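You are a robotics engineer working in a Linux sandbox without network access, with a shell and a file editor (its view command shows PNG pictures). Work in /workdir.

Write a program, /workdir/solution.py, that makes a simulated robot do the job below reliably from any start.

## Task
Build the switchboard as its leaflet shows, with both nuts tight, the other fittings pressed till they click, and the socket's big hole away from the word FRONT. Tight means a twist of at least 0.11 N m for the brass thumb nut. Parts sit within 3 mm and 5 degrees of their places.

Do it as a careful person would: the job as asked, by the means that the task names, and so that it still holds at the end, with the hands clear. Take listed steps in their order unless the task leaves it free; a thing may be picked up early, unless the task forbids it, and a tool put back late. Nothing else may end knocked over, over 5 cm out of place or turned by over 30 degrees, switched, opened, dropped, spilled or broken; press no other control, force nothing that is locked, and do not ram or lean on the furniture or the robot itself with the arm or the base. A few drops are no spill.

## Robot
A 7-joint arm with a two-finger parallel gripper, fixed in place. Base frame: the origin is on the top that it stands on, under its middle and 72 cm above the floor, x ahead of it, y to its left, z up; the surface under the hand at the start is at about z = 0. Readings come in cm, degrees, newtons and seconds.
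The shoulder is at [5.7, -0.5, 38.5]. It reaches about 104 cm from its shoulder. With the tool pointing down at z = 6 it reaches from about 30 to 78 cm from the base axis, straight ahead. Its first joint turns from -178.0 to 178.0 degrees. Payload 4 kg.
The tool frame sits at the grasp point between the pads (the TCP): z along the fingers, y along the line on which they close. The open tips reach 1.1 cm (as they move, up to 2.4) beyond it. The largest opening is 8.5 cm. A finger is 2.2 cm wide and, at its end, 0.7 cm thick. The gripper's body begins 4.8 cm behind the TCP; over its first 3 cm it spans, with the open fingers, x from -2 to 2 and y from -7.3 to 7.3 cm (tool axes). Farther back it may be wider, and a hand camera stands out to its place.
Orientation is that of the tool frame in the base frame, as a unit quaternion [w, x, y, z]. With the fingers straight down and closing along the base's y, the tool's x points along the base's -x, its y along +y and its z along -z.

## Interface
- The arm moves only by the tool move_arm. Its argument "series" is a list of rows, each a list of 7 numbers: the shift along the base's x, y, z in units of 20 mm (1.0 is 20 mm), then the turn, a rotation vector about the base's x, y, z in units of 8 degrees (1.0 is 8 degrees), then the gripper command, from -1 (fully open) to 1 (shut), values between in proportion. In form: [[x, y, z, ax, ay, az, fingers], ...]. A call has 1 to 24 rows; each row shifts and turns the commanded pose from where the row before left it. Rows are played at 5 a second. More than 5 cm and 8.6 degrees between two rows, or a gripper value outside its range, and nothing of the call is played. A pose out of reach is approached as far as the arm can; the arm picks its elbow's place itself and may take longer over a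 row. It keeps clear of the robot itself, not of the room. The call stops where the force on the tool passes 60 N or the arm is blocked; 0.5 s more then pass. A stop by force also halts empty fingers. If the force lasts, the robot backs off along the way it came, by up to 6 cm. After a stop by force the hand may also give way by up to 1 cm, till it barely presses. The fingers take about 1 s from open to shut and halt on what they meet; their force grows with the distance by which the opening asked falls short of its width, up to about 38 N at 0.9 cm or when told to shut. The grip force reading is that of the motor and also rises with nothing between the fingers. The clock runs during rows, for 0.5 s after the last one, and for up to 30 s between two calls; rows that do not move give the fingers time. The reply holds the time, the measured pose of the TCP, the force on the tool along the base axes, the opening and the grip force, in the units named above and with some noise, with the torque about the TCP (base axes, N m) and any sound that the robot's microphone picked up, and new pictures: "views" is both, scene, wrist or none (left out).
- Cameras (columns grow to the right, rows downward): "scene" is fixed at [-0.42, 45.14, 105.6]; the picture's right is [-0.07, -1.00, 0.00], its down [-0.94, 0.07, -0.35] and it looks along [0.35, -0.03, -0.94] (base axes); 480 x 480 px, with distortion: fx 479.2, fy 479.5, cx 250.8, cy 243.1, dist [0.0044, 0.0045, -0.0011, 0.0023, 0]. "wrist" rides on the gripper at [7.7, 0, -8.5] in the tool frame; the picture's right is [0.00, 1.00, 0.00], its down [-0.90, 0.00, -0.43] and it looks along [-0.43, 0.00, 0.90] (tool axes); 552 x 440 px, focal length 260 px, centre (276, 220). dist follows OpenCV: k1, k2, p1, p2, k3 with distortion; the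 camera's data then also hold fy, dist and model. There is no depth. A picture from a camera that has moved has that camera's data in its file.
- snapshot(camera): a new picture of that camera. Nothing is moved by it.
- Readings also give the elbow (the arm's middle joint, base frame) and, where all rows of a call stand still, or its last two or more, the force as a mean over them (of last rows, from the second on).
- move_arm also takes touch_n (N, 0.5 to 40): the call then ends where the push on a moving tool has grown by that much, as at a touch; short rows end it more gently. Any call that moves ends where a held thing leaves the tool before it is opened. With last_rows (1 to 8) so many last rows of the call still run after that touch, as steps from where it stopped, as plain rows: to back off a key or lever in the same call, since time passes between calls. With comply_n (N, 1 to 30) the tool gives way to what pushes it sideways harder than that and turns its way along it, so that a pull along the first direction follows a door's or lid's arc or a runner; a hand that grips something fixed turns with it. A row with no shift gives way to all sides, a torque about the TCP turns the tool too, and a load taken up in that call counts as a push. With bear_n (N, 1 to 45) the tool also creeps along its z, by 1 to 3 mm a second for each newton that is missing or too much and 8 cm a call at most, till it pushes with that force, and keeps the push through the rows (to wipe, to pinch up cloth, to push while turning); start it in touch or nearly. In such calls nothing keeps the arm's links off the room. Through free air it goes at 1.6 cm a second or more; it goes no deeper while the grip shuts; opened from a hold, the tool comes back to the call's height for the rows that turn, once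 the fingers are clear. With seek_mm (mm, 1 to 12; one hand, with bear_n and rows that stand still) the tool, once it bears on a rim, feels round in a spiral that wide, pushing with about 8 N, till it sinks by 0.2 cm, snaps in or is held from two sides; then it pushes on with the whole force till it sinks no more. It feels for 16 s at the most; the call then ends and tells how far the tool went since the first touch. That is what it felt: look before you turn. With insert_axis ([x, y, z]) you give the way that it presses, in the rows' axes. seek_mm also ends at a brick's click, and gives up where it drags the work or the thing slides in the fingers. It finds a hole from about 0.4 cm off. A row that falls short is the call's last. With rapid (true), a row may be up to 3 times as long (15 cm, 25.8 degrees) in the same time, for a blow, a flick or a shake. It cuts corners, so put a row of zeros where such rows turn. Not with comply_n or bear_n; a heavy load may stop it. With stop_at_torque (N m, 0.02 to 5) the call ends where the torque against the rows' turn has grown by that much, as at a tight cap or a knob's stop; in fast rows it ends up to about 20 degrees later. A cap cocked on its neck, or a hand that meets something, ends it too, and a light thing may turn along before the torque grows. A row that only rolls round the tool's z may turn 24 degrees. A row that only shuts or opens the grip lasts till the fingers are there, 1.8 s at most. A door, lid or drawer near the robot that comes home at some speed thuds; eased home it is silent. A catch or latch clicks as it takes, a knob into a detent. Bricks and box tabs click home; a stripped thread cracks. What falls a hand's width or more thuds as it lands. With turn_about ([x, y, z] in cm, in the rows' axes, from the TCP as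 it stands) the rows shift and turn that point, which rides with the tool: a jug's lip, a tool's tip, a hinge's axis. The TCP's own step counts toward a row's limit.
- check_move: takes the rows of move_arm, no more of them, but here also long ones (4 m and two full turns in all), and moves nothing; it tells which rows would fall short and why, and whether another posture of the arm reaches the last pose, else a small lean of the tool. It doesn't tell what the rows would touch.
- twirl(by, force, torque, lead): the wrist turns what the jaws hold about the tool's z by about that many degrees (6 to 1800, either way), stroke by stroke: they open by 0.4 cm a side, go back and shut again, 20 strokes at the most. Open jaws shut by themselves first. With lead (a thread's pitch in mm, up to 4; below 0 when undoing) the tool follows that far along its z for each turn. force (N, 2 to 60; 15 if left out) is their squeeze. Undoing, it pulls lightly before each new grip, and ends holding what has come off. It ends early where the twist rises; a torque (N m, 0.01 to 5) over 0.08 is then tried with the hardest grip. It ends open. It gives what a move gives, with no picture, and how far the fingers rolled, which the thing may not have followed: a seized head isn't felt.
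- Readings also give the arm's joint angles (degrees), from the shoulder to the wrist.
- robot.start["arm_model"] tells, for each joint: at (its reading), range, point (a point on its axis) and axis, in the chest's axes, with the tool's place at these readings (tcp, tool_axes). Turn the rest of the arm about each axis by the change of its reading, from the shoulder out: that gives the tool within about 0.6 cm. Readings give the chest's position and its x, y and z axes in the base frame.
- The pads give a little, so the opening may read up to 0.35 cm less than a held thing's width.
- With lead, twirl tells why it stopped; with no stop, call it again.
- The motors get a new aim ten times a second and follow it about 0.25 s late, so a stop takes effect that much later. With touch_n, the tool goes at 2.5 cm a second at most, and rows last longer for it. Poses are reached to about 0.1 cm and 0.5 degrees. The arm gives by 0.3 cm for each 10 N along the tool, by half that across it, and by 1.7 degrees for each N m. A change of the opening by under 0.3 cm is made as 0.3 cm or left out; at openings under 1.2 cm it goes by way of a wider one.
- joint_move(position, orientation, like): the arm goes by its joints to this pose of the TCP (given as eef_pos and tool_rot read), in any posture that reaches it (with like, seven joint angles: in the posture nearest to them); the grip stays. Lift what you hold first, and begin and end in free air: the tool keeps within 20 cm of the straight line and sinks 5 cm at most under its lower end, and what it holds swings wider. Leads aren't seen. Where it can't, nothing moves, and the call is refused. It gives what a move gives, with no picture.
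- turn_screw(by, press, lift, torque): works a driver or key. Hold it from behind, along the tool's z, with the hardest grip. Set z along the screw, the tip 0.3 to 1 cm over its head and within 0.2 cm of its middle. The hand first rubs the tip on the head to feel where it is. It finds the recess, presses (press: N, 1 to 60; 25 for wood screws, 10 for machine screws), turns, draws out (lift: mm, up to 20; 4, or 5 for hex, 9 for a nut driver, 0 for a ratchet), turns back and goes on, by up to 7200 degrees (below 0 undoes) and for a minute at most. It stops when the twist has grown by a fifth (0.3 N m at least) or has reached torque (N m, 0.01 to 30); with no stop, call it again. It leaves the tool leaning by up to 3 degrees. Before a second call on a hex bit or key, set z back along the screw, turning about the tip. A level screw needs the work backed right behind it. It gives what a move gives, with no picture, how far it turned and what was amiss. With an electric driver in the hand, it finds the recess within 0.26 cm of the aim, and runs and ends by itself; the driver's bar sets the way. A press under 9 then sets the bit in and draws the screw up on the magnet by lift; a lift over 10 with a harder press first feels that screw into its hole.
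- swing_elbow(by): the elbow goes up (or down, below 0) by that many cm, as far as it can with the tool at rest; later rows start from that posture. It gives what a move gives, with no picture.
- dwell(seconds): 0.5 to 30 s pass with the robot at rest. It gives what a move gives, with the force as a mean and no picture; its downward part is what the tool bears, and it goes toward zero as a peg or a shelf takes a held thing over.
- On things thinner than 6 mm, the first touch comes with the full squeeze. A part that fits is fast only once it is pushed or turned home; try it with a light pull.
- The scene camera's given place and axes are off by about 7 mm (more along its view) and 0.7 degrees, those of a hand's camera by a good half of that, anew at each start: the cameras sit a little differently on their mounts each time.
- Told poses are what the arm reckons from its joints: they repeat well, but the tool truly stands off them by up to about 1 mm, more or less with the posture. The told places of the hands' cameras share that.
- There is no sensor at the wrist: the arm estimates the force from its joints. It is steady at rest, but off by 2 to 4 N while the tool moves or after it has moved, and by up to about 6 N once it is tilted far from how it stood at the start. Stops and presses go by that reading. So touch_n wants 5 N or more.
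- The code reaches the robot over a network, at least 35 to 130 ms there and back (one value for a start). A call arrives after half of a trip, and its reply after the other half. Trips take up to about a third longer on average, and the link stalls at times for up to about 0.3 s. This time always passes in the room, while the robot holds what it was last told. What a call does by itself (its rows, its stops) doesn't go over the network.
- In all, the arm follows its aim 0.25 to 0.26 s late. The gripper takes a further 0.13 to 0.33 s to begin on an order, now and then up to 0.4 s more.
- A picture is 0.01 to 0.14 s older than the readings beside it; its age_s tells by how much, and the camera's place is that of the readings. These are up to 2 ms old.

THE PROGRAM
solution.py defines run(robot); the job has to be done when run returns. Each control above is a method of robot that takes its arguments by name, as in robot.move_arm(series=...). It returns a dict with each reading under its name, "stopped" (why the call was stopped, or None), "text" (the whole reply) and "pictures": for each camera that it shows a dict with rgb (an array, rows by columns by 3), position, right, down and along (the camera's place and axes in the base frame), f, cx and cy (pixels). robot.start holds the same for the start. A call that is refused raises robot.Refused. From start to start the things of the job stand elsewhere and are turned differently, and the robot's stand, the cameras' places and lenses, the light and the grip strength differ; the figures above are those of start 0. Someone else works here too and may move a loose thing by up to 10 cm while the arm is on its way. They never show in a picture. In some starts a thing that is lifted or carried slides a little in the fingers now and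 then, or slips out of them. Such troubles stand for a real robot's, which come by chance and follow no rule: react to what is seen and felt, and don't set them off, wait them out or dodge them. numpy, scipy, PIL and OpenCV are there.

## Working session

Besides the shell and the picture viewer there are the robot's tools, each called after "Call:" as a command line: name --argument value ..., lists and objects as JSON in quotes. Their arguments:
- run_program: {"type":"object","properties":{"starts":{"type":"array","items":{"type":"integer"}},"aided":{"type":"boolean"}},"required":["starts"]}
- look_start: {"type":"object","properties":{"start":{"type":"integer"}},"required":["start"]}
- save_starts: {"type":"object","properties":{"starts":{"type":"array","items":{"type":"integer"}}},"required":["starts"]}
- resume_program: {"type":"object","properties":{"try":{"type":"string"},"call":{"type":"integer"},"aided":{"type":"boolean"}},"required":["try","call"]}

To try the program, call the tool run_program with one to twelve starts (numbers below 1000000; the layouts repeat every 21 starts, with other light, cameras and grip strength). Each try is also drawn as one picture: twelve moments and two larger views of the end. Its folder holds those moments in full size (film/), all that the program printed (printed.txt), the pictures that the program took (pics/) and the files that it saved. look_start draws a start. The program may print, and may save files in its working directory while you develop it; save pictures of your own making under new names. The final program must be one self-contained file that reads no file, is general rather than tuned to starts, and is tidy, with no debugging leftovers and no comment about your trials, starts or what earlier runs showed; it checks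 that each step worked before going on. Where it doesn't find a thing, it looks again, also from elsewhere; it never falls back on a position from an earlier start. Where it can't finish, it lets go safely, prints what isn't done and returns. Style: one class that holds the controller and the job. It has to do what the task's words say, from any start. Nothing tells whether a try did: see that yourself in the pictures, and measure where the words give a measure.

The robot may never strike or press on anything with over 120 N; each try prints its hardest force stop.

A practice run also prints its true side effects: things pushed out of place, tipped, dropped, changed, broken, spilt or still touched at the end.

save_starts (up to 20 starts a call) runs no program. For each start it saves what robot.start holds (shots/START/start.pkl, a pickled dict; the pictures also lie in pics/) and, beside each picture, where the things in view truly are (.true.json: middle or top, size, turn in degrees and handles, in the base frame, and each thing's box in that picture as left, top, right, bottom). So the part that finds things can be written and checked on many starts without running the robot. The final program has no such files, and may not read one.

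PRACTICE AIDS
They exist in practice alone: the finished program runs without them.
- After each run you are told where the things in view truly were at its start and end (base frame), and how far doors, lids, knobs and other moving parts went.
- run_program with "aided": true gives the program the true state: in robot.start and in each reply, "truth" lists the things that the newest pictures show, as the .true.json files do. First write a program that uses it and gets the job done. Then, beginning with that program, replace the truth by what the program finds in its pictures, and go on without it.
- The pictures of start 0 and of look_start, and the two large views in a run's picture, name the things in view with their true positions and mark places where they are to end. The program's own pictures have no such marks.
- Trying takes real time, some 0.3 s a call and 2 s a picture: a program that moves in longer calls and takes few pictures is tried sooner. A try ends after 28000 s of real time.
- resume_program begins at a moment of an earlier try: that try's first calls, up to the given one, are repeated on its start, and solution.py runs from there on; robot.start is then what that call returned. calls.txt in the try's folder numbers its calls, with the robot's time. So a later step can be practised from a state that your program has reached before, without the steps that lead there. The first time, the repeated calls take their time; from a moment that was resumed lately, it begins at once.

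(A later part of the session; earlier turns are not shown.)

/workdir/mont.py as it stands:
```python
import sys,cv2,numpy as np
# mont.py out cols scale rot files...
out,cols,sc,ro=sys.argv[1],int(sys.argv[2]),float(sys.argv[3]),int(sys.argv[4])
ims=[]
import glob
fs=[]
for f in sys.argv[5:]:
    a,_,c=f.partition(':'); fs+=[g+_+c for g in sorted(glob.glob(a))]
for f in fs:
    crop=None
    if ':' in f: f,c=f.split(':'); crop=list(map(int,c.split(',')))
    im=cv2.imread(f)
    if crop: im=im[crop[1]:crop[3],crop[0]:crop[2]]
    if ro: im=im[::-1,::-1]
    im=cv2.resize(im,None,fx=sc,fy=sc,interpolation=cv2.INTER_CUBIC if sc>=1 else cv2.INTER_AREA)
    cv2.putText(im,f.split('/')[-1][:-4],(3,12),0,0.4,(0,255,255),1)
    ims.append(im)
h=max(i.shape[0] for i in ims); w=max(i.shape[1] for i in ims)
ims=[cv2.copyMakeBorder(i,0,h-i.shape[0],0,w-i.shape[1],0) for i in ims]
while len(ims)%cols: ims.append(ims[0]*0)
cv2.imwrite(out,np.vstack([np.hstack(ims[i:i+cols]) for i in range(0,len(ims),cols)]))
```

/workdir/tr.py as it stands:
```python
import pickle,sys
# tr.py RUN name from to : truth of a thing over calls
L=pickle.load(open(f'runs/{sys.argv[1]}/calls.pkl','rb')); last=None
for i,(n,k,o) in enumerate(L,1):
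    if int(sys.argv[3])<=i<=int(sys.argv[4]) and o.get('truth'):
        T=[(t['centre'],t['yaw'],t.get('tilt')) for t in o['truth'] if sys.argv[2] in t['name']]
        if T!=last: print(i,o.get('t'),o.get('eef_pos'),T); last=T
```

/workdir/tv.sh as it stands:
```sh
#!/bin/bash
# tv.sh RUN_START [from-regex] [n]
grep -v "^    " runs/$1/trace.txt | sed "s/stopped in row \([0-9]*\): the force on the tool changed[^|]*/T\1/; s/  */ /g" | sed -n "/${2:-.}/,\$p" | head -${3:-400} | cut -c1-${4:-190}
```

Call:
run_program --starts '[5,7,8,9,10,11,13,14,15,16,17,18]' --aided true

```text
start 5: the program ran to its end; ended at 1152 s after 431 calls; force stops 0; side effects: none; picture: runs/027_start5/film.png
truly, at the start (base frame, cm): switchboard base middle [30.3, 40.0, 3.7], turned -90.0 degrees; grid frame middle [20.7, 42.8, 0.4], turned -90.0 degrees; terminal block middle [39.7, 57.9, 0.8], turned -126.0 degrees; brass thumb nut middle [11.2, 51.8, 0.5], turned 169.0 degrees; brass thumb nut middle [10.9, 27.3, 0.5], turned -76.0 degrees; rocker module middle [19.9, 64.8, 1.1], turned 78.0 degrees; rocker module middle [15.4, 73.6, 1.1], turned 92.0 degrees; rocker module middle [40.0, 11.0, 1.1], turned 168.0 degrees; fan regulator module middle [7.9, 41.2, 2.3], turned -150.0 degrees; red indicator module middle [32.8, 16.9, 1.1], turned -134.0 degrees; socket module middle [34.7, 76.2, 1.8], turned -118.0 degrees; black charger module middle [30.9, 68.3, 1.1], turned -164.0 degrees; cover plate middle [43.2, 35.2, 0.7], turned -89.0 degrees; regulator knob middle [20.3, 81.2, 0.8], turned 85.0 degrees; switchboard leaflet middle [57.9, 51.5, 13.3], turned -90.0 degrees; steel thumb nut middle [34.8, 8.5, 0.5], turned -90.0 degrees
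truly, at the end (base frame, cm): switchboard base middle [30.3, 40.0, 3.7], turned -90.0 degrees; grid frame middle [30.3, 40.0, 6.0], turned -90.0 degrees; rocker module middle [30.3, 44.7, 6.2], turned -90.0 degrees; rocker module middle [30.4, 47.1, 6.2], turned 90.0 degrees; rocker module middle [30.4, 49.4, 6.2], turned -90.0 degrees; fan regulator module middle [30.3, 41.2, 6.5], turned -90.0 degrees; red indicator module middle [30.3, 37.7, 6.1], turned -90.0 degrees; socket module middle [30.3, 34.2, 6.0], turned -90.0 degrees; black charger module middle [30.3, 30.6, 6.0], turned -90.0 degrees; cover plate middle [30.3, 40.0, 7.1], turned -90.0 degrees; regulator knob middle [30.3, 41.2, 8.6], turned 54.0 degrees; switchboard leaflet middle [57.9, 51.5, 13.3], turned -90.0 degrees; steel thumb nut middle [28.8, 8.5, 0.5], turned -90.0 degrees; steel thumb nut middle [34.8, 8.5, 0.5], turned -90.0 degrees; shaft sleeve middle [30.8, 2.5, 1.7], turned -90.0 degrees; dust washer middle [22.3, 3.5, 0.6], turned -90.0 degrees
Setback: the rocker slipped out of the fingers.
The switchboard is built.
t 1152.4 calls 431

start 7: the program ran to its end; ended at 1030 s after 354 calls; force stops 0; side effects: none; picture: runs/027_start7/film.png
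truly, at the start (base frame, cm): switchboard base middle [30.2, -25.7, 3.7], turned 178.0 degrees; grid frame middle [31.2, -15.5, 0.4], turned 179.0 degrees; terminal block middle [68.6, -38.9, 0.8], turned 50.0 degrees; brass thumb nut middle [57.1, -21.8, 0.5], turned 88.0 degrees; brass thumb nut middle [9.8, -15.5, 0.5], turned 153.0 degrees; rocker module middle [29.8, -2.5, 1.1], turned -25.0 degrees; rocker module middle [51.5, -28.5, 1.1], turned -122.0 degrees; rocker module middle [10.8, -36.4, 1.1], turned -156.0 degrees; fan regulator module middle [72.3, -15.2, 2.3], turned -52.0 degrees; red indicator module middle [4.6, -25.5, 1.1], turned -132.0 degrees; socket module middle [60.5, -11.0, 1.8], turned 62.0 degrees; black charger module middle [59.6, -36.3, 1.1], turned -173.0 degrees; cover plate middle [29.5, -36.9, 0.7], turned -177.0 degrees; regulator knob middle [62.9, -24.6, 0.8], turned -153.0 degrees; switchboard leaflet middle [39.3, -52.1, 13.3], turned -180.0 degrees
truly, at the end (base frame, cm): switchboard base middle [30.3, -25.7, 3.7], turned 178.0 degrees; grid frame middle [30.4, -25.7, 6.0], turned 178.0 degrees; rocker module middle [35.1, -25.8, 6.2], turned 179.0 degrees; rocker module middle [37.4, -25.9, 6.2], turned 178.0 degrees; rocker module middle [39.8, -25.9, 6.2], turned -2.0 degrees; fan regulator module middle [31.5, -25.7, 6.5], turned -1.0 degrees; red indicator module middle [28.0, -25.6, 6.1], turned -1.0 degrees; socket module middle [24.5, -25.5, 6.0], turned 179.0 degrees; black charger module middle [21.0, -25.4, 6.0], turned 178.0 degrees; cover plate middle [30.4, -25.7, 7.1], turned 178.0 degrees; regulator knob middle [31.5, -25.7, 8.6], turned 173.0 degrees; switchboard leaflet middle [39.3, -52.1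, 13.3], turned -180.0 degrees
The switchboard is built.
t 1029.8 calls 354

start 8: the program ran to its end; ended at 1052 s after 352 calls; force stops 0; side effects: none; picture: runs/027_start8/film.png
truly, at the start (base frame, cm): switchboard base middle [30.5, 37.5, 3.7], turned -93.0 degrees; grid frame middle [16.6, 35.4, 0.4], turned -85.0 degrees; terminal block middle [20.6, 64.3, 0.8], turned -62.0 degrees; brass thumb nut middle [23.3, 57.0, 0.5], turned 17.0 degrees; brass thumb nut middle [24.0, 13.8, 0.5], turned -105.0 degrees; rocker module middle [22.2, 76.0, 1.1], turned 110.0 degrees; rocker module middle [30.7, 68.3, 1.1], turned -75.0 degrees; rocker module middle [37.1, 9.3, 1.1], turned -30.0 degrees; fan regulator module middle [40.0, 56.4, 2.3], turned -109.0 degrees; red indicator module middle [51.5, 12.6, 1.1], turned -63.0 degrees; socket module middle [39.0, 65.1, 1.8], turned -72.0 degrees; black charger module middle [16.9, 54.0, 1.1], turned -14.0 degrees; cover plate middle [41.5, 36.3, 0.7], turned -89.0 degrees; regulator knob middle [52.4, 70.2, 0.8], turned -18.0 degrees; switchboard leaflet middle [57.1, 40.2, 13.3], turned -88.0 degrees; steel thumb nut middle [28.8, 3.5, 0.5], turned -90.0 degrees
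truly, at the end (base frame, cm): switchboard base middle [30.5, 37.5, 3.7], turned -93.0 degrees; grid frame middle [30.5, 37.6, 6.0], turned -93.0 degrees; rocker module middle [30.8, 42.2, 6.2], turned 87.0 degrees; rocker module middle [30.9, 44.6, 6.2], turned -93.0 degrees; rocker module middle [31.0, 46.9, 6.2], turned 87.0 degrees; fan regulator module middle [30.6, 38.7, 6.5], turned -94.0 degrees; red indicator module middle [30.4, 35.2, 6.1], turned -93.0 degrees; socket module middle [30.2, 31.7, 6.0], turned -93.0 degrees; black charger module middle [30.0, 28.2, 6.0], turned -93.0 degrees; cover plate middle [30.5, 37.6, 7.1], turned -93.0 degrees; regulator knob middle [52.4, 70.2, 0.8], turned -18.0 degrees; arcade stick case middle [29.0, -20.5, 3.2], turned -90.0 degrees; joystick unit middle [43.8, -15.5, 3.8], turned 0.0 degrees; arcade stick leaflet middle [58.1, -20.5, 13.3], turned -90.0 degrees; battery pack middle [21.8, -49.3, 1.7], turned -90.0 degrees; shaft sleeve middle [30.8, -2.5, 1.7], turned -90.0 degrees
Setback: the arm was stopped on its way.
Setback: the arm was stopped on its way.
Setback: the arm was stopped on its way.
Setback: the arm was stopped on its way.
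Setback: the arm was stopped on its way.
Stopped, as the knob could not be fitted. Not fitted: knob.
Setback: the arm was stopped on its way.
t 1051.9 calls 352

start 9: the program ran to its end; ended at 984 s after 328 calls; force stops 0; side effects: none; picture: runs/027_start9/film.png
truly, at the start (base frame, cm): switchboard base middle [24.9, 38.4, 3.7], turned -89.0 degrees; grid frame middle [15.3, 35.0, 0.4], turned -90.0 degrees; terminal block middle [7.6, 29.4, 0.8], turned -140.0 degrees; brass thumb nut middle [24.2, 64.3, 0.5], turned -173.0 degrees; brass thumb nut middle [26.3, 18.3, 0.5], turned -33.0 degrees; rocker module middle [35.0, 84.7, 1.1], turned 30.0 degrees; rocker module middle [24.5, 75.0, 1.1], turned -1.0 degrees; rocker module middle [36.2, 14.3, 1.1], turned 71.0 degrees; fan regulator module middle [34.4, 62.6, 2.3], turned 80.0 degrees; red indicator module middle [38.2, 5.2, 1.1], turned 87.0 degrees; socket module middle [7.4, 65.1, 1.8], turned -150.0 degrees; black charger module middle [5.8, 55.8, 1.1], turned 58.0 degrees; cover plate middle [37.7, 41.9, 0.7], turned -92.0 degrees; regulator knob middle [4.9, 43.2, 0.8], turned 174.0 degrees; switchboard leaflet middle [53.3, 35.2, 13.3], turned -90.0 degrees; steel thumb nut middle [29.8, 3.5, 0.5], turned -90.0 degrees
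truly, at the end (base frame, cm): switchboard base middle [24.9, 38.4, 3.7], turned -89.0 degrees; grid frame middle [25.0, 38.4, 6.0], turned -89.0 degrees; rocker module middle [24.9, 43.1, 6.2], turned 91.0 degrees; rocker module middle [24.8, 45.4, 6.2], turned -89.0 degrees; rocker module middle [24.8, 47.8, 6.2], turned -88.0 degrees; fan regulator module middle [25.0, 39.5, 6.5], turned 91.0 degrees; red indicator module middle [25.1, 36.0, 6.1], turned -89.0 degrees; socket module middle [25.1, 32.5, 6.0], turned -88.0 degrees; black charger module middle [25.2, 29.0, 6.0], turned -89.0 degrees; cover plate middle [25.0, 38.4, 7.1], turned -89.0 degrees; regulator knob middle [25.0, 39.5, 8.6], turned 149.0 degrees; switchboard leaflet middle [53.3, 35.2, 13.3], turned -90.0 degrees
The switchboard is built.
t 984.2 calls 328

start 10: the program ran to its end; ended at 1158 s after 397 calls; force stops 0; side effects: none; picture: runs/027_start10/film.png
truly, at the start (base frame, cm): switchboard base middle [31.6, 25.3, 3.7], turned -88.0 degrees; grid frame middle [20.2, 28.2, 0.4], turned -90.0 degrees; terminal block middle [32.1, 68.7, 0.8], turned -77.0 degrees; brass thumb nut middle [23.1, 45.6, 0.5], turned -73.0 degrees; brass thumb nut middle [27.7, 4.2, 0.5], turned -75.0 degrees; rocker module middle [27.0, 65.2, 1.1], turned -84.0 degrees; rocker module middle [39.2, 56.4, 1.1], turned -50.0 degrees; rocker module middle [16.9, 8.9, 1.1], turned -43.0 degrees; fan regulator module middle [17.2, 46.3, 2.3], turned -90.0 degrees; red indicator module middle [43.8, 1.5, 1.1], turned -17.0 degrees; socket module middle [47.6, 59.6, 1.8], turned 141.0 degrees; black charger module middle [26.8, 52.5, 1.1], turned 75.0 degrees; cover plate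 middle [42.1, 28.2, 0.7], turned -88.0 degrees; regulator knob middle [42.1, 71.0, 0.8], turned -179.0 degrees; switchboard leaflet middle [56.9, 32.0, 13.3], turned -90.0 degrees; steel thumb nut middle [34.8, -6.5, 0.5], turned -90.0 degrees
truly, at the end (base frame, cm): switchboard base middle [32.9, 25.7, 3.7], turned -92.0 degrees; grid frame middle [32.9, 25.7, 6.0], turned -92.0 degrees; brass thumb nut middle [32.4, 13.3, 6.8], turned -97.0 degrees; brass thumb nut middle [33.4, 38.0, 6.8], turned -33.0 degrees; rocker module middle [33.2, 32.8, 6.2], turned -92.0 degrees; rocker module middle [33.3, 35.1, 6.2], turned -92.0 degrees; rocker module middle [33.1, 30.4, 6.2], turned -92.0 degrees; fan regulator module middle [33.0, 26.9, 6.5], turned -92.0 degrees; red indicator module middle [32.8, 23.4, 6.1], turned -92.0 degrees; socket module middle [32.7, 19.9, 6.0], turned -92.0 degrees; black charger module middle [32.5, 16.3, 6.0], turned -92.0 degrees; cover plate middle [42.1, 28.2, 0.7], turned -88.0 degrees; regulator knob middle [42.1, 71.0, 0.8], turned -179.0 degrees; switchboard leaflet middle [56.9, 32.0, 13.3], turned -90.0 degrees; steel thumb nut middle [34.8, -6.5, 0.5], turned -90.0 degrees
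Setback: the grid slipped out of the fingers.
Setback: the grid does not go down.
Setback: the nut slipped out of the fingers.
Setback: the fingers met something on the way to the cover.
Setback: the fingers met something on the way to the cover.
Setback: the fingers met something on the way to the cover.
Setback: the fingers met something on the way to the cover.
Setback: the fingers met something on the way to the cover.
Stopped, as the cover could not be fitted. Not fitted: cover, knob.
t 1158.3 calls 397

start 11: the program ran to its end; ended at 1148 s after 414 calls; force stops 0; side effects: none; picture: runs/027_start11/film.png
truly, at the start (base frame, cm): switchboard base middle [30.2, 35.1, 3.7], turned -87.0 degrees; grid frame middle [19.8, 33.9, 0.4], turned -93.0 degrees; terminal block middle [11.3, 54.0, 0.8], turned -177.0 degrees; brass thumb nut middle [22.5, 54.9, 0.5], turned 176.0 degrees; brass thumb nut middle [13.2, 22.7, 0.5], turned -95.0 degrees; rocker module middle [16.5, 61.0, 1.1], turned 0.0 degrees; rocker module middle [13.8, 73.8, 1.1], turned -80.0 degrees; rocker module middle [32.9, 13.9, 1.1], turned 44.0 degrees; fan regulator module middle [42.5, 75.8, 2.3], turned 60.0 degrees; red indicator module middle [48.6, 10.1, 1.1], turned 71.0 degrees; socket module middle [39.6, 62.1, 1.8], turned -49.0 degrees; black charger module middle [31.9, 59.0, 1.1], turned -100.0 degrees; cover plate middle [40.9, 32.7, 0.7], turned -92.0 degrees; regulator knob middle [13.0, 37.9, 0.8], turned 105.0 degrees; switchboard leaflet middle [57.5, 46.4, 13.3], turned -90.0 degrees
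truly, at the end (base frame, cm): switchboard base middle [30.1, 35.1, 3.7], turned -87.0 degrees; grid frame middle [30.2, 35.0, 6.0], turned -87.0 degrees; rocker module middle [29.9, 42.1, 6.2], turned -87.0 degrees; rocker module middle [30.0, 39.7, 6.2], turned -87.0 degrees; rocker module middle [29.8, 44.4, 6.2], turned 93.0 degrees; fan regulator module middle [30.1, 36.2, 6.5], turned 92.0 degrees; red indicator module middle [30.3, 32.7, 6.1], turned -87.0 degrees; socket module middle [30.5, 29.2, 6.0], turned -87.0 degrees; black charger module middle [30.6, 25.6, 6.0], turned 93.0 degrees; cover plate middle [30.2, 35.0, 7.1], turned -87.0 degrees; regulator knob middle [30.1, 36.2, 8.6], turned 76.0 degrees; switchboard leaflet middle [57.5, 46.4, 13.3], turned -90.0 degrees; steel thumb nut middle [28.8, 3.5, 0.5], turned -90.0 degrees; steel thumb nut middle [34.8, 3.5, 0.5], turned -90.0 degrees
Setback: the grid slipped out of the fingers.
Setback: the regulator slipped out of the fingers.
The switchboard is built.
t 1147.8 calls 414

start 13: the program ran to its end; ended at 697 s after 247 calls; force stops 0; side effects: none; picture: runs/027_start13/film.png
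truly, at the start (base frame, cm): switchboard base middle [27.8, 32.0, 3.7], turned -82.0 degrees; grid frame middle [8.1, 41.2, 0.4], turned 53.0 degrees; terminal block middle [40.9, 63.1, 0.8], turned 12.0 degrees; brass thumb nut middle [25.7, 52.1, 0.5], turned -108.0 degrees; brass thumb nut middle [16.1, 18.7, 0.5], turned -57.0 degrees; rocker module middle [23.9, 58.2, 1.1], turned 28.0 degrees; rocker module middle [31.3, 54.4, 1.1], turned -85.0 degrees; rocker module middle [48.6, 7.3, 1.1], turned -121.0 degrees; fan regulator module middle [40.1, 50.9, 2.3], turned -107.0 degrees; red indicator module middle [32.9, 4.8, 1.1], turned 113.0 degrees; socket module middle [20.3, 69.9, 1.8], turned 101.0 degrees; black charger module middle [25.1, 76.7, 1.1], turned 1.0 degrees; cover plate middle [40.3, 31.5, 0.7], turned -88.0 degrees; regulator knob middle [51.1, 69.1, 0.8], turned 124.0 degrees; switchboard leaflet middle [56.3, 38.0, 13.3], turned -88.0 degrees; steel thumb nut middle [34.8, -1.5, 0.5], turned -90.0 degrees
truly, at the end (base frame, cm): switchboard base middle [27.7, 32.1, 3.7], turned -82.0 degrees; grid frame middle [27.7, 32.0, 6.0], turned -81.0 degrees; terminal block middle [27.7, 32.1, 2.4], turned -82.0 degrees; brass thumb nut middle [12.7, 39.1, 0.5], turned -47.0 degrees; brass thumb nut middle [25.9, 44.3, 6.8], turned -74.0 degrees; rocker module middle [23.9, 58.2, 1.1], turned 28.0 degrees; rocker module middle [31.3, 54.4, 1.1], turned -85.0 degrees; rocker module middle [48.6, 7.3, 1.1], turned -121.0 degrees; fan regulator module middle [40.1, 50.9, 2.3], turned -107.0 degrees; red indicator module middle [32.9, 4.8, 1.1], turned 113.0 degrees; socket module middle [20.3, 69.9, 1.8], turned 101.0 degrees; black charger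 module middle [25.1, 76.7, 1.1], turned 1.0 degrees; cover plate middle [40.3, 31.5, 0.7], turned -88.0 degrees; regulator knob middle [51.1, 69.1, 0.8], turned 124.0 degrees
Setback: the nut is not fast.
Setback: the nut could not be lined up.
Setback: the nut does not go in.
Setback: the nut could not be lined up.
Setback: the nut could not be lined up.
Stopped, as the nut could not be fitted. Not fitted: nut, nut, rocker, rocker, rocker, regulator, indicator, socket, charger, cover, knob.
t 697.0 calls 247

start 14: the program ran to its end; ended at 1126 s after 393 calls; force stops 0; side effects: none; picture: runs/027_start14/film.png
truly, at the start (base frame, cm): switchboard base middle [26.2, 39.7, 3.7], turned -90.0 degrees; grid frame middle [16.6, 36.2, 0.4], turned -87.0 degrees; terminal block middle [18.4, 65.6, 0.8], turned 55.0 degrees; brass thumb nut middle [18.7, 55.8, 0.5], turned 6.0 degrees; brass thumb nut middle [27.9, 20.3, 0.5], turned 123.0 degrees; rocker module middle [1.6, 52.5, 1.1], turned -5.0 degrees; rocker module middle [2.3, 67.0, 1.1], turned 129.0 degrees; rocker module middle [5.2, 26.9, 1.1], turned 172.0 degrees; fan regulator module middle [30.6, 76.7, 2.3], turned -132.0 degrees; red indicator module middle [32.5, 11.9, 1.1], turned 147.0 degrees; socket module middle [36.3, 56.8, 1.8], turned 67.0 degrees; black charger module middle [29.4, 65.3, 1.1], turned 77.0 degrees; cover plate middle [35.9, 35.5, 0.7], turned -90.0 degrees; regulator knob middle [46.8, 68.5, 0.8], turned 61.0 degrees
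truly, at the end (base frame, cm): switchboard base middle [26.2, 39.7, 3.7], turned -90.0 degrees; grid frame middle [26.2, 39.7, 6.0], turned -90.0 degrees; rocker module middle [26.2, 46.7, 6.2], turned 90.0 degrees; rocker module middle [26.2, 44.4, 6.2], turned 90.0 degrees; rocker module middle [26.2, 49.1, 6.2], turned -90.0 degrees; fan regulator module middle [26.2, 40.8, 6.5], turned -89.0 degrees; red indicator module middle [26.2, 37.3, 6.1], turned -90.0 degrees; socket module middle [26.2, 33.8, 6.0], turned -90.0 degrees; black charger module middle [26.2, 30.3, 6.0], turned -90.0 degrees; cover plate middle [26.2, 39.7, 7.1], turned -90.0 degrees; regulator knob middle [26.2, 40.8, 8.6], turned -16.0 degrees; switchboard leaflet middle [51.5, 40.9, 13.3], turned -93.0 degrees; steel thumb nut middle [23.8, 3.5, 0.5], turned -90.0 degrees; steel thumb nut middle [29.8, 3.5, 0.5], turned -90.0 degrees
Setback: the rocker slipped out of the fingers.
Setback: the charger does not go in.
The switchboard is built.
t 1126.0 calls 393

start 15: the program ran to its end; ended at 1857 s after 820 calls; force stops 0; side effects: none; picture: runs/027_start15/film.png
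truly, at the start (base frame, cm): switchboard base middle [31.1, 37.4, 3.7], turned -89.0 degrees; grid frame middle [17.5, 41.7, 0.4], turned -96.0 degrees; terminal block middle [38.1, 68.0, 0.8], turned -56.0 degrees; brass thumb nut middle [17.6, 61.8, 0.5], turned -116.0 degrees; brass thumb nut middle [20.0, 23.5, 0.5], turned 90.0 degrees; rocker module middle [40.5, 59.1, 1.1], turned 160.0 degrees; rocker module middle [24.1, 67.1, 1.1], turned 143.0 degrees; rocker module middle [44.9, 11.0, 1.1], turned 177.0 degrees; fan regulator module middle [35.4, 77.1, 2.3], turned -24.0 degrees; red indicator module middle [35.3, 14.0, 1.1], turned 16.0 degrees; socket module middle [18.2, 75.2, 1.8], turned 83.0 degrees; black charger module middle [43.5, 81.7, 1.1], turned 127.0 degrees; cover plate middle [40.8, 40.0, 0.7], turned -90.0 degrees; regulator knob middle [34.2, 57.8, 0.8], turned 11.0 degrees
truly, at the end (base frame, cm): switchboard base middle [31.1, 37.4, 3.7], turned -89.0 degrees; grid frame middle [31.0, 37.5, 6.0], turned -89.0 degrees; terminal block middle [31.1, 37.4, 2.4], turned -89.0 degrees; brass thumb nut middle [17.6, 61.8, 0.5], turned -116.0 degrees; brass thumb nut middle [20.0, 23.5, 0.5], turned 90.0 degrees; rocker module middle [40.5, 59.1, 1.1], turned 160.0 degrees; rocker module middle [24.1, 67.1, 1.1], turned 143.0 degrees; rocker module middle [44.9, 11.0, 1.1], turned 177.0 degrees; fan regulator module middle [35.4, 77.1, 2.3], turned -24.0 degrees; red indicator module middle [35.3, 14.0, 1.1], turned 16.0 degrees; socket module middle [18.2, 75.2, 1.8], turned 83.0 degrees; black charger module middle [43.5, 81.7, 1.1], turned 127.0 degrees; cover plate middle [40.8, 40.0, 0.7], turned -90.0 degrees; regulator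 knob middle [34.2, 57.8, 0.8], turned 11.0 degrees; switchboard leaflet middle [57.0, 46.3, 13.3], turned -92.0 degrees; steel thumb nut middle [28.8, 8.5, 0.5], turned -90.0 degrees
Setback: the nut could not be taken.
Setback: the nut could not be taken.
Setback: the nut could not be taken.
Setback: the nut could not be taken.
Setback: the nut could not be taken.
Stopped, as the nut could not be fitted. Not fitted: nut, nut, rocker, rocker, rocker, regulator, indicator, socket, charger, cover, knob.
t 1857.0 calls 820

start 16: the program ran to its end; ended at 1202 s after 446 calls; force stops 0; side effects: none; picture: runs/027_start16/film.png
truly, at the start (base frame, cm): switchboard base middle [30.5, 44.1, 3.7], turned -94.0 degrees; grid frame middle [20.0, 47.2, 0.4], turned -87.0 degrees; terminal block middle [40.8, 74.5, 0.8], turned 43.0 degrees; brass thumb nut middle [12.0, 61.3, 0.5], turned -107.0 degrees; brass thumb nut middle [11.1, 30.8, 0.5], turned -56.0 degrees; rocker module middle [29.9, 85.4, 1.1], turned -32.0 degrees; rocker module middle [13.6, 70.2, 1.1], turned 175.0 degrees; rocker module middle [35.5, 22.5, 1.1], turned -21.0 degrees; fan regulator module middle [40.6, 83.4, 2.3], turned 179.0 degrees; red indicator module middle [50.6, 27.2, 1.1], turned 163.0 degrees; socket module middle [7.1, 48.5, 1.8], turned 53.0 degrees; black charger module middle [20.2, 76.7, 1.1], turned -4.0 degrees; cover plate middle [40.8, 44.5, 0.7], turned -92.0 degrees; regulator knob middle [39.5, 62.6, 0.8], turned 34.0 degrees; steel thumb nut middle [34.8, 13.5, 0.5], turned -90.0 degrees; ball top middle [38.8, 7.8, 1.6], turned -90.0 degrees
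truly, at the end (base frame, cm): switchboard base middle [30.5, 44.1, 3.7], turned -94.0 degrees; grid frame middle [30.5, 44.2, 6.0], turned -94.0 degrees; rocker module middle [30.9, 48.9, 6.2], turned -94.0 degrees; rocker module middle [31.1, 51.3, 6.2], turned -94.0 degrees; rocker module middle [31.2, 53.6, 6.2], turned -94.0 degrees; fan regulator module middle [30.6, 45.4, 6.5], turned -94.0 degrees; red indicator module middle [30.3, 41.9, 6.1], turned -95.0 degrees; socket module middle [30.1, 38.4, 6.0], turned -94.0 degrees; black charger module middle [29.8, 34.8, 6.0], turned -94.0 degrees; cover plate middle [30.5, 44.2, 7.1], turned -94.0 degrees; regulator knob middle [30.6, 45.4, 8.6], turned 46.0 degrees; steel thumb nut middle [28.8, 13.5, 0.5], turned -90.0 degrees; steel thumb nut middle [34.8, 13.5, 0.5], turned -90.0 degrees; shaft sleeve middle [30.8, 7.5, 1.7], turned -90.0 degrees; dust washer middle [22.3, 8.5, 0.6], turned -90.0 degrees; switchboard leaflet middle [56.7, 56.8, 13.3], turned -88.0 degrees
Setback: the rocker slipped out of the fingers.
Setback: the rocker slipped out of the fingers.
Setback: the charger slipped out of the fingers.
Setback: the knob slipped out of the fingers.
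The switchboard is built.
t 1202.1 calls 446

start 17: the program ran to its end; ended at 987 s after 341 calls; force stops 0; side effects: none; picture: runs/027_start17/film.png
truly, at the start (base frame, cm): switchboard base middle [30.9, -26.9, 3.7], turned -180.0 degrees; grid frame middle [26.6, -13.2, 0.4], turned 176.0 degrees; terminal block middle [54.1, -37.1, 0.8], turned -94.0 degrees; brass thumb nut middle [46.6, -12.7, 0.5], turned -56.0 degrees; brass thumb nut middle [4.4, -20.5, 0.5], turned -177.0 degrees; rocker module middle [74.1, -30.9, 1.1], turned -40.0 degrees; rocker module middle [61.4, -15.5, 1.1], turned 10.0 degrees; rocker module middle [7.0, -47.6, 1.1], turned 123.0 degrees; fan regulator module middle [65.3, -29.2, 2.3], turned -97.0 degrees; red indicator module middle [4.2, -26.3, 1.1], turned -129.0 degrees; socket module middle [66.8, -40.7, 1.8], turned 125.0 degrees; black charger module middle [57.6, -27.5, 1.1], turned 75.0 degrees; cover plate middle [31.9, -37.3, 0.7], turned -179.0 degrees; regulator knob middle [50.8, -27.5, 0.8], turned 143.0 degrees
truly, at the end (base frame, cm): switchboard base middle [30.9, -27.0, 3.7], turned -180.0 degrees; grid frame middle [30.9, -27.0, 6.0], turned -180.0 degrees; rocker module middle [35.6, -27.0, 6.2], turned -180.0 degrees; rocker module middle [37.9, -27.0, 6.2], turned 0.0 degrees; rocker module middle [40.3, -27.0, 6.2], turned 180.0 degrees; fan regulator module middle [32.0, -27.0, 6.5], turned 180.0 degrees; red indicator module middle [28.5, -27.0, 6.1], turned 0.0 degrees; socket module middle [25.0, -27.0, 6.0], turned -180.0 degrees; black charger module middle [21.5, -27.0, 6.0], turned 180.0 degrees; cover plate middle [30.9, -27.0, 7.1], turned 180.0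 degrees; regulator knob middle [32.0, -27.0, 8.6], turned 116.0 degrees; switchboard leaflet middle [39.0, -52.3, 13.3], turned -179.0 degrees
The switchboard is built.
t 987.5 calls 341

start 18: the program ran to its end; ended at 1178 s after 438 calls; force stops 0; side effects: none; picture: runs/027_start18/film.png
truly, at the start (base frame, cm): switchboard base middle [25.5, 38.4, 3.7], turned -88.0 degrees; grid frame middle [11.7, 35.4, 0.4], turned -82.0 degrees; terminal block middle [23.4, 79.2, 0.8], turned 104.0 degrees; brass thumb nut middle [13.6, 63.5, 0.5], turned -75.0 degrees; rocker module middle [36.2, 55.6, 1.1], turned 144.0 degrees; rocker module middle [37.5, 64.7, 1.1], turned 100.0 degrees; rocker module middle [41.4, 14.1, 1.1], turned 27.0 degrees; fan regulator module middle [11.3, 56.2, 2.3], turned -145.0 degrees; red indicator module middle [30.2, 10.7, 1.1], turned 27.0 degrees; socket module middle [36.4, 81.3, 1.8], turned -23.0 degrees; black charger module middle [30.7, 67.1, 1.1], turned -154.0 degrees; cover plate middle [36.1, 33.0, 0.7], turned -94.0 degrees; regulator knob middle [26.2, 60.1, 0.8], turned -39.0 degrees
truly, at the end (base frame, cm): switchboard base middle [25.4, 38.4, 3.7], turned -88.0 degrees; grid frame middle [25.3, 38.3, 6.0], turned -88.0 degrees; rocker module middle [25.1, 45.3, 6.2], turned 92.0 degrees; rocker module middle [25.2, 43.0, 6.2], turned -88.0 degrees; rocker module middle [25.0, 47.7, 6.2], turned -88.0 degrees; fan regulator module middle [25.3, 39.5, 6.5], turned -88.0 degrees; red indicator module middle [25.4, 35.9, 6.1], turned 93.0 degrees; socket module middle [25.6, 32.4, 6.0], turned -87.0 degrees; black charger module middle [25.7, 28.9, 6.0], turned -87.0 degrees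; cover plate middle [25.3, 38.3, 7.1], turned -88.0 degrees; regulator knob middle [25.3, 39.5, 8.6], turned -69.0 degrees; switchboard leaflet middle [51.9, 42.0, 13.3], turned -90.0 degrees; steel thumb nut middle [23.8, 3.5, 0.5], turned -90.0 degrees; steel thumb nut middle [29.8, 3.5, 0.5], turned -90.0 degrees
The switchboard is built.
t 1178.4 calls 438
```

```bash
cd /workdir; ./tv.sh 027_start8 "=== ('knob" 16 330; echo; ./tv.sh 027_start15 "=== ('nut" 26 230
```

```text
===== ('knob', -1.175) t=983.6
#321 t984 plan_grasp() -> grasp[-50. 62. 3. -16. 3. 80.] fin1 p-16 sk0 w2.8 c5 
#324 t999 travel() -> True P[ 39.83 -50.91 9.73][-16. 3. 78.] q[-30 67 42 66 -26 59 95] 
#324 t999 recognise() -> knob[ 37.18 -51.81 0.75] y1.6 up1.00 ag0.59 tr0.97 
#324 t999 plan_grasp() -> grasp[-50. 61. 3. -16. 2. 82.] fin1 p-16 sk0 w2.8 c2 
 #327 move_ {'touch_n': 10} z2.97 F[0.1, 1.7, 1.1] w4.39 
#329 t1006 take() -> True w2.76 [ 0.3 -0. 3.04] rot[-15.79 0. -0. ]
 #330 swing q[-44 67 12 68 7 48 77]
 #332 move_ {} z3.12 F[-1.1, 1.9, -0.5] w2.76 stops so far: 1 | stopped in row 6: the arm was blocked (hand on something outside); the commanded pose is now the measured one
!! #332 t1012 travel: the arm was stopped on its way
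 #333 move_ {'touch_n': 25} z3.12 F[-0.4, 1.4, 0.0] w2.76 stops so far: 1 | T4
#333 t1014 plan_set_down(-1.175) -> P[44.36 10.83 3.01][-16. -1. 92.] 
 #335 move_ {} z3.12 F[0.8, 0.1, 1.1] w2.76 stops so far: 2 | stopped in row 7: the arm was blocked (hand on something outside); the commanded pose is now the measured one
!! #335 t1018 travel: the arm was stopped on its way
 #336 move_ {'touch_n': 25} z3.12 F[-1.3, 2.9, 1.0] w2.76 stops so far: 2 | T4
#336 t1020 plan_set_down(-1.175) -> P[44.36 10.83 3.01][-16. -1. 92.] 

===== ('nut', -12.4) t=114.7
#50 t115 plan_grasp() -> grasp[ 55. 31. 3. 3. 7. -25.] fin1 p-8 sk0 w2.1 c2 
#52 t118 travel() -> True P[21.1 24.13 9.61][ 3. 7. -24.] q[ 42 41 -16 130 24 19 -48] 
#52 t118 take_stock([1], [20.02 23.5 0.45], 14) -> None 
#52 t118 recognise() -> None 
#54 t122 travel() -> True P[19.37 23.76 19.5 ][ 0. 0. -91.] q[ 58 18 -3 135 3 26 -94] 
#56 t126 travel() -> True P[10.27 29.25 17.38][ -16. 12. -128.] q[ 98 30 0 124 24 41 -149] 
#56 t126 follow_assembly([2]) -> True base[31.12 37.32 3.7 ] y-88.7 up1.00 ag0.75 tr1.23 grid[31.1 37.5 6. ] y-88.5 up1.00 ag0.86 tr1.44
#56 t126 take_stock([2], [20.02 23.5 0. ], 24) -> None 
#56 t126 search(nut) -> None 
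#56 t126 plan_grasp() -> grasp[ 55. 31. 3. 3. 7. -25.] fin1 p-8 sk0 w2.1 c5 
#58 t131 travel() -> True P[21.1 24.12 9.61][ 3. 7. -24.] q[ 36 42 -25 130 38 22 -62] 
#58 t131 take_stock([1], [20.02 23.49 0.45], 14) -> None 
#58 t131 recognise() -> None 
#60 t136 travel() -> True P[19.36 23.76 19.5 ][ 0. 0. -91.] q[ 47 19 -16 135 12 28 -104] 
#62 t139 travel() -> True P[10.26 29.25 17.38][ -16. 12. -128.] q[ 95 31 -4 124 27 42 -152] 
#62 t139 follow_assembly([2]) -> True base[31.13 37.32 3.7 ] y-88.7 up1.00 ag0.76 tr1.23 grid[31.11 37.51 6. ] y-88.5 up1.00 ag0.85 tr1.44
#62 t139 take_stock([2], [20.02 23.49 0. ], 24) -> None 
#62 t139 search(nut) -> None 
#62 t139 plan_grasp() -> grasp[ 55. 31. 3. 3. 7. -25.] fin1 p-8 sk0 w2.1 c5 
#64 t145 travel() -> True P[21.11 24.12 9.61][ 3. 7. -24.] q[ 34 43 -28 130 43 22 -67] 
#64 t145 take_stock([1], [20.03 23.49 0.45], 14) -> None 
#64 t145 recognise() -> None 
#66 t150 travel() -> True P[19.37 23.75 19.5 ][ 0. 0. -91.] q[ 44 20 -21 134 16 28 -108] 
#68 t153 travel() -> True P[10.27 29.25 17.38][ -16. 12. -128.] q[ 91 31 -9 124 30 44 -155] 
#68 t153 follow_assembly([2]) -> True base[31.12 37.32 3.7 ] y-88.7 up1.00 ag0.75 tr1.23 grid[31.1 37.51 6. ] y-88.5 up1.00 ag0.85 tr1.44
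```

```bash
cd /workdir && ./tv.sh 027_start13 "=== ('nut" 40 260; echo;  ./tv.sh 027_start10 "=== ('cover" 22 230
```

```text
===== ('nut', -12.4) t=117.8
#49 t118 plan_grasp() -> grasp[ 56. 25. 3. 4. 7. -26.] fin1 p-8 sk0 w2.1 c6 
#51 t120 travel() -> True P[17.18 19.38 9.61][ 3. 7. -25.] q[ 51 38 -6 142 2 7 -27] 
#51 t120 recognise() -> nut[16.14 18.75 0.45] y0.4 up1.00 ag0.52 tr0.59 
#51 t120 plan_grasp() -> grasp[ 56. 25. 3. 3. 7. -26.] fin1 p-8 sk0 w2.1 c5 
 #54 move_ {'touch_n': 10} z2.64 F[-1.0, 0.4, -0.3] w3.74 
#56 t127 take() -> True w2.09 [ 0.13 -0. 2.67] rot[-7.97 -0. -0. ]
#58 t132 travel() -> True P[26.18 44.52 11.16][ 3. 7. -25.] q[ 60 50 -6 90 2 47 -27] 
#58 t132 measure_hold(pic) -> True [ 0.09 -0.06 2.61] rot[-6.37 -0.01 -0. ] nut[25.94 44.35 8.97] y-141.6 up1.00 ag0.77 tr0.59
#58 t132 follow_assembly([1]) -> True base[27.71 32.14 3.7 ] y-81.9 up1.00 ag0.80 tr1.32 grid[27.75 31.98 6. ] y-81.8 up1.00 ag0.88 tr1.48
#60 t134 settle(P[26.15 44.49 10.36][ 3. 6. -26.]) -> None err[-0. -0.05 -0.09][ 0.19 -0.13 0.11]
 #61 move_ {'touch_n': 7} z9.56 F[-2.9, -2.7, 6.3] w2.09 
#61 t136 insert() -> True left[ 0.01 -0.05 0.1 ]
#64 t140 settle(P[25.97 44.37 9.58][ 0. 0. -28.]) -> None err[-0. -0.03 -0.01][-0.03 -0.25 0.15]
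 #65 twirl {} z9.46 F[0.4, 1.4, -1.4] w3.2 fingers rolled: 900.0 | strokes: 6
 #66 twirl {} z9.38 F[-2.3, 0.2, -1.4] w3.13 fingers rolled: 900.0 | strokes: 6
 #67 twirl {} z9.43 F[-1.8, 0.7, 2.1] w3.17 fingers rolled: 413.0 | strokes: 5 | stopped: the twist at the wrist rose to the torque asked for
#69 t328 tighten(P[26.15 44.49 9.46][ 3. 6. -26.]) -> False 
#71 t331 travel() -> True P[25.68 37.65 19.5 ][ 0. 0. -32.] q[ 60 32 -3 108 2 41 -34] 
#73 t334 travel() -> True P[15.74 40.58 19.5 ][ 0. 0. -17.] q[ 69 32 -11 109 9 40 -24] 
#73 t334 follow_assembly([2]) -> True base[27.69 32.14 3.7 ] y-81.7 up1.00 ag0.78 tr1.32 grid[27.66 32.03 6. ] y-81.5 up1.00 ag0.90 tr1.48
#73 t334 take_stock([2], [25.97 44.37 0. ], 24) -> None 
#75 t337 travel() -> True P[34.41 32.46 19.5 ][ 0. 0. -19.] q[ 46 32 -3 106 2 42 -21] 
#77 t340 travel() -> True P[25.91 37.88 19.5 ][ 0. 0. -2.] q[ 54 33 -11 107 9 42 -11] 
#77 t340 follow_assembly([2]) -> True base[27.71 32.16 3.7 ] y-81.6 up1.00 ag0.69 tr1.32 grid[27.67 32.03 6. ] y-81.4 up1.00 ag0.86 tr1.48
#77 t340 take_stock([2], [35.42 40.43 0. ], 24) -> None 
#79 t342 travel() -> True P[17.76 41.34 19.5 ][ 0. 0. -14.] q[ 66 33 -11 106 9 42 -22] 
#81 t345 travel() -> True P[ 7.83 42.75 19.5 ][0. 0. 2.] q[ 74 34 -19 106 16 42 -12] 
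#81 t345 follow_assembly([2]) -> True base[27.68 32.17 3.7 ] y-81.7 up1.00 ag0.77 tr1.32 grid[27.66 32.04 6. ] y-81.4 up1.00 ag0.92 tr1.48
#81 t345 take_stock([2], [14.72 49.23 0. ], 24) -> None 
#83 t351 travel() -> True P[21.39 22.64 19.5 ][ 0. 0. -116.] q[ 73 19 22 136 -15 28 -98] 
#85 t355 travel() -> True P[11.47 27.55 17.38][ -10. 17. -150.] q[ 100 32 14 121 5 44 -151] 
#85 t355 follow_assembly([2]) -> True base[27.71 32.13 3.7 ] y-81.6 up1.00 ag0.78 tr1.32 grid[27.65 32.06 6. ] y-81.5 up1.00 ag0.91 tr1.48
#85 t355 take_stock([2], [19.44 19.89 0. ], 24) -> None 
#87 t360 travel() -> True P[42.64 55.45 19.5 ][ 0. 0. -87.] q[ 57 60 0 46 0 74 -86] 
#89 t364 travel() -> True P[38.44 63.9 17.38][-12. -16. -38.] q[ 66 57 -4 61 22 48 -50] 
#89 t364 follow_assembly([2]) -> True base[27.63 32.21 3.7 ] y-81.6 up1.00 ag0.80 tr1.32 grid[27.69 32.06 6. ] y-81.4 up1.00 ag0.80 tr1.48
#89 t364 take_stock([2], [47.99 62.15 0. ], 24) -> None 
#91 t367 travel() -> True P[28.83 67.31 17.38][ -5. -19. -13.] q[ 66 55 -15 68 25 41 -29] 
#93 t370 travel() -> True P[15.25 70.71 17.38][ -9. -18. -26.] q[ 81 56 -11 65 25 44 -42] 

===== ('cover', 0) t=1081.9
#361 t1082 plan_grasp() -> grasp[38. 46. 2. -0. -0. 54.] fin1 p0 sk0 w5.8 c300 
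#363 t1086 travel() -> True P[42.22 28.16 9.18][-0. -0. 54.] q[ 34 47 -6 104 11 30 44] 
#363 t1086 recognise() -> cover[42.24 28.22 0.68] y92.4 up1.00 ag0.79 tr1.21 
#363 t1086 plan_grasp() -> grasp[38. 46. 2. -0. -0. 54.] fin1 p0 sk0 w5.8 c300 
 #366 move_ {'touch_n': 10} z3.4 F[-0.1, -0.6, 2.0] w7.34 T10
!! #366 t1090 take: the fingers met something on the way to the cover
 #367 move_ {'touch_n': 25} z9.38 F[-0.1, 0.1, -1.8] w7.34 
#367 t1093 plan_grasp() -> grasp[ 33. 43. 2. 7. -4. -121.] fin1 p-8 sk0 w5.8 c311 
#370 t1105 travel() -> True P[42.27 27.06 9.25][ 7. -4. -120.] q[ 50 47 26 111 -53 32 -72] 
#370 t1105 recognise() -> cover[42.27 28.17 0.68] y92.3 up1.00 ag0.76 tr1.19 
#370 t1105 plan_grasp() -> grasp[ 33. 43. 2. 7. -4. -121.] fin1 p-8 sk0 w5.8 c306 
 #373 move_ {'touch_n': 10} z3.31 F[0.0, -1.8, 0.8] w7.41 T10
!! #373 t1109 take: the fingers met something on the way to the cover
 #374 move_ {'touch_n': 25} z9.35 F[0.1, 1.3, -1.9] w7.41 
#374 t1112 plan_grasp() -> grasp[ 42. 49. 2. -6. 5. -130.] fin1 p8 sk0 w5.8 c351 
#376 t1115 travel() -> True P[42.2 29.32 9.26][ -6. 5. -131.] q[ 68 55 41 99 -38 46 -99] 
#376 t1115 recognise() -> cover[42.25 28.19 0.68] y92.3 up1.00 ag0.76 tr1.18 
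#376 t1115 plan_grasp() -> grasp[ 42. 49. 2. -6. 5. -130.] fin1 p8 sk0 w5.8 c351 
 #379 move_ {'touch_n': 10} z3.54 F[1.6, 0.3, 1.0] w7.34 T10
!! #379 t1120 take: the fingers met something on the way to the cover
 #380 move_ {'touch_n': 25} z9.56 F[-1.0, 0.6, -0.8] w7.41 
```

```bash
cd /workdir && ./tv.sh 027_start10 "=== ('grid" 62 200 | grep -v "plan_grasp\|swing\|unwind"; python3 tr.py 027_start10 "switchboard base" 1 400 | cut -c1-120; cat pn.py; python3 pn.py 027_start8 324; python3 pn.py 027_start15 52
```

```text
===== ('grid', 0) t=115.5
#44 t120 travel() -> True P[22.83 25.93 9.45][ 11. 11. -46.] q[ 49 42 5 123 -31 30 -16] 
#44 t120 recognise() -> grid[20.34 28.28 0.43] y-89.9 up1.00 ag0.90 tr1.44 
 #47 move_ {'touch_n': 10} z2.69 F[0.0, 0.0, 1.4] w4.15 
#49 t127 take() -> True w2.55 [ 0.25 -2.35 2.73] rot[-15.79 0. -0. ]
 #51 move_ {} z11.25 F[-0.3, 2.1, -0.2] w0.0 stopped in row 12: the held thing left the tool; the commanded pose is now the measured one
!! #51 t130 travel: the grid slipped out of the fingers
 #52 move_ {'touch_n': 25} z17.13 F[-1.5, -1.3, -2.5] w0.0 
#54 t137 travel() -> True P[29.88 16.55 19.5 ][ 0. 0. -5.] q[ 43 20 11 132 -8 28 4] 
#56 t140 travel() -> True P[22.84 23.67 19.5 ][0. 0. 5.] q[ 56 20 2 132 -1 28 7] 
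#56 t140 follow_assembly([2]) -> True base[31.76 25.34 3.7 ] y-88.1 up1.00 ag0.75 tr1.14
#56 t140 take_stock([2], [31.62 25.37 0. ], 24) -> None 
#56 t140 search(grid) -> None 
#58 t145 travel() -> True P[26.31 21.82 9.56][ 5. 7. -35.] q[ 46 40 6 129 -25 20 -10] 
#58 t145 recognise() -> grid[24.72 24.06 0.42] y-83.7 up1.00 ag0.52 tr0.80 
 #61 move_ {'touch_n': 10} z2.57 F[1.1, 0.3, 1.4] w4.22 
#63 t152 take() -> True w2.65 [ 0.09 -2.35 2.61] rot[-7.97 -0. -0. ]
#65 t155 travel() -> True P[32.1 23. 11.2][ 5. 7. -35.] q[ 45 40 11 119 -22 31 -13] 
#65 t155 measure_hold(pic) -> True [ 0.06 -2.31 3.11] rot[-7.76 0.23 -0. ] grid[31.42 25.13 8.46] y-86.9 up1.00 ag0.53 tr0.80
#65 t155 follow_assembly([1]) -> False base[31.76 25.34 3.7 ] y-88.1 up1.00 ag0.35 tr1.14
#66 t158 follow_assembly([1]) -> True base[33.01 25.63 3.7 ] y-92.6 up1.00 ag0.79 tr1.14
#66 t158 follow_assembly([1]) -> True base[33.01 25.63 3.7 ] y-92.6 up1.00 ag0.79 tr1.14
#66 t158 find_assembly(pic) -> None 
#68 t175 travel() -> True P[33.26 23.32 11.7 ][ 5. 6. -39.] q[ 45 39 13 118 -24 32 -16] 
#68 t175 measure_hold(pic) -> True [ 0.08 -2.31 3.06] rot[-8.44 0.31 -0. ] grid[33.08 25.57 9.06] y-92.8 up1.00 ag0.49 tr0.80
#68 t175 follow_assembly([1]) -> True base[33.01 25.63 3.7 ] y-92.5 up1.00 ag0.80 tr1.14
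#70 t178 settle(P[33.28 23.32 10.8 ][ 5. 7. -39.]) -> None err[ 0.04 -0.04 -0. ][0.13 0.01 0.09]
 #71 move_ {'touch_n': 7} z9.24 F[-1.9, -0.1, 1.5] w2.55 T9
#71 t181 insert() -> True left[-0.01 -0.02 0.59]
 #72 move_ {'touch_n': 25} z12.26 F[-0.1, 0.6, -3.0] w2.55 
#72 t182 plan_set_down(0) -> P[17.73 26.39 3.05][ 4. 7. -32.] 
#74 t187 travel() -> True P[17.73 26.39 5.55][ 4. 7. -32.] q[ 61 46 0 129 -18 13 -14] 
 #75 move_ {'touch_n': 7} z3.02 F[-0.2, -0.6, 2.2] w2.55 
#79 t194 travel() -> True P[18.51 26.78 9.55][ 4. 7. -31.] q[ 62 40 2 128 -16 20 -15] 
#79 t194 recognise() -> grid[16.57 28.36 0.41] y-60.1 up1.00 ag0.91 tr1.46 
 #82 move_ {'touch_n': 10} z2.61 F[0.4, -0.1, 0.5] w4.15 
#84 t201 take() -> True w2.55 [ 0.08 -2.35 2.65] rot[-7.97 -0. -0. ]
#86 t205 travel() -> True P[33.19 23.27 11.23][ 5. 6. -39.] q[ 44 40 12 117 -23 32 -17] 
#86 t205 measure_hold(pic) -> True [ 0.04 -2.37 2.58] rot[-8.1 0.51 -0. ] grid[33.08 25.64 9.04] y-92.6 up1.00 ag0.77 tr1.46
#86 t205 follow_assembly([1]) -> True base[33.02 25.65 3.7 ] y-92.5 up1.00 ag0.82 tr1.14
#88 t208 settle(P[33.24 23.29 10.33][ 5. 7. -39.]) -> None err[ 0.06 0.01 -0.02][-0.14 -0.33 -0.08]
 #89 move_ {'touch_n': 7} z8.17 F[0.8, 0.1, 1.1] w2.55 
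#89 t210 insert() -> True left[ 0.03 0.04 -0.01]
#91 t214 complete(grid, 0) -> None 
===== ('nut', -12.4) t=213.6
#93 t218 travel() -> True P[30.29 4.24 9.49][ 2. 16. -7.] q[ 14 41 9 129 -16 27 8] 
#93 t218 recognise() -> nut[27.8 4.23 0.45] y-0.4 up1.00 ag0.74 tr1.29 
 #96 move_ {'touch_n': 10} z2.65 F[0.7, -0.1, 1.0] w3.77 
 #98 move_ {} z5.94 F[-0.4, -0.2, -1.0] w0.0 stopped in row 3: the held thing left the tool; the commanded pose is now the measured one
!! #98 t225 take: the nut slipped out of the fingers
 #99 move_ {'touch_n': 25} z11.83 F[-0.2, 0.2, -1.3] w0.0 
#101 t235 travel() -> True P[33.62 4.01 19.5 ][ 0. 0. -128.] q[ 50 26 56 135 -37 36 -86] 
#104 t240 travel() -> True P[25.03 14.85 17.38][ -17. 10. -120.] q[ 86 28 34 138 6 26 -119] 
1 1.1 [40.64, 13.68, 33.03] [([31.6, 25.3, 3.7], -88.0, 0)]
65 155.3 [31.93, 22.85, 11.15] [([32.9, 25.6, 3.7], -93.0, 0)]
120 331.7 [33.47, 38.05, 9.47] [([32.9, 25.6, 3.7], -92.0, 0)]
373 1109.3 [42.26, 27.71, 3.31] [([32.9, 25.7, 3.7], -92.0, 0)]
import pickle,sys,glob,os
# pn.py RUN call... : picture file of the last picture at or before each call
L=pickle.load(open(f'runs/{sys.argv[1]}/calls.pkl','rb')); N=sorted(glob.glob(f'runs/{sys.argv[1]}/pics/*_wrist.png'),key=lambda f:int(os.path.basename(f).split('_')[0]))[1:]
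I=[i for i,(n,k,o) in enumerate(L,1) if 'wrist' in o.get('pictures',{})]
for c in sys.argv[2:]:
    c,_,crop=c.partition(':'); print(N[max(j for j,i in enumerate(I) if i<=int(c))]+_+crop)
runs/027_start8/pics/361_wrist.png
runs/027_start15/pics/068_wrist.png
```

```bash
cd /workdir && python3 tr.py 027_start10 "grid" 50 91 | cut -c1-120; python3 mont.py v/m.png 2 1 0 $(python3 pn.py 027_start8 324) $(python3 pn.py 027_start15 52) $(python3 pn.py 027_start10 58 65)
```

```text
50 None None [([20.9, 28.3, 3.7], -90.0, 0)]
51 130.2 [32.21, 23.04, 11.25] [([30.1, 25.0, 7.1], -83.0, 25)]
52 133.3 [33.05, 23.08, 17.13] [([24.8, 23.9, 1.1], -83.0, 10)]
62 151.0 [25.25, 21.71, 2.62] [([24.8, 24.0, 1.1], -83.0, 11)]
63 152.2 [25.52, 21.69, 5.96] [([25.1, 24.0, 3.5], -84.0, 9)]
65 155.3 [31.93, 22.85, 11.15] [([31.5, 25.2, 8.8], -85.0, 7)]
66 157.6 [32.15, 22.93, 25.19] [([31.8, 25.2, 22.8], -87.0, 6)]
67 None None [([31.8, 25.3, 22.8], -87.0, 6)]
68 175.3 [33.31, 23.24, 11.7] [([33.2, 25.6, 9.3], -92.0, 6)]
69 176.9 [33.27, 23.33, 10.81] [([33.1, 25.6, 8.5], -92.0, 6)]
70 178.1 [33.32, 23.28, 10.8] [([33.2, 25.6, 8.5], -92.0, 6)]
71 180.6 [33.27, 23.3, 9.24] [([33.1, 25.6, 7.0], -92.0, 5)]
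72 182.4 [33.36, 23.3, 12.26] [([33.2, 25.6, 10.0], -92.0, 5)]
74 186.7 [17.75, 26.35, 5.56] [([16.4, 28.2, 3.3], -60.0, 5)]
75 188.7 [17.77, 26.41, 3.02] [([16.4, 28.3, 0.9], -60.0, 4)]
76 190.4 [17.73, 26.35, 2.96] [([16.4, 28.3, 0.4], -60.0, 0)]
83 199.6 [17.95, 26.53, 2.64] [([16.4, 28.3, 0.5], -60.0, 0)]
84 200.9 [18.34, 26.61, 5.94] [([16.8, 28.4, 3.8], -60.0, 0)]
85 None None [([16.8, 28.4, 3.7], -60.0, 0)]
86 204.9 [33.3, 23.27, 11.21] [([33.0, 25.6, 9.0], -93.0, 0)]
87 206.5 [33.3, 23.29, 10.31] [([33.0, 25.6, 8.1], -93.0, 0)]
89 210.4 [33.27, 23.33, 8.17] [([32.9, 25.7, 6.0], -93.0, 0)]
```

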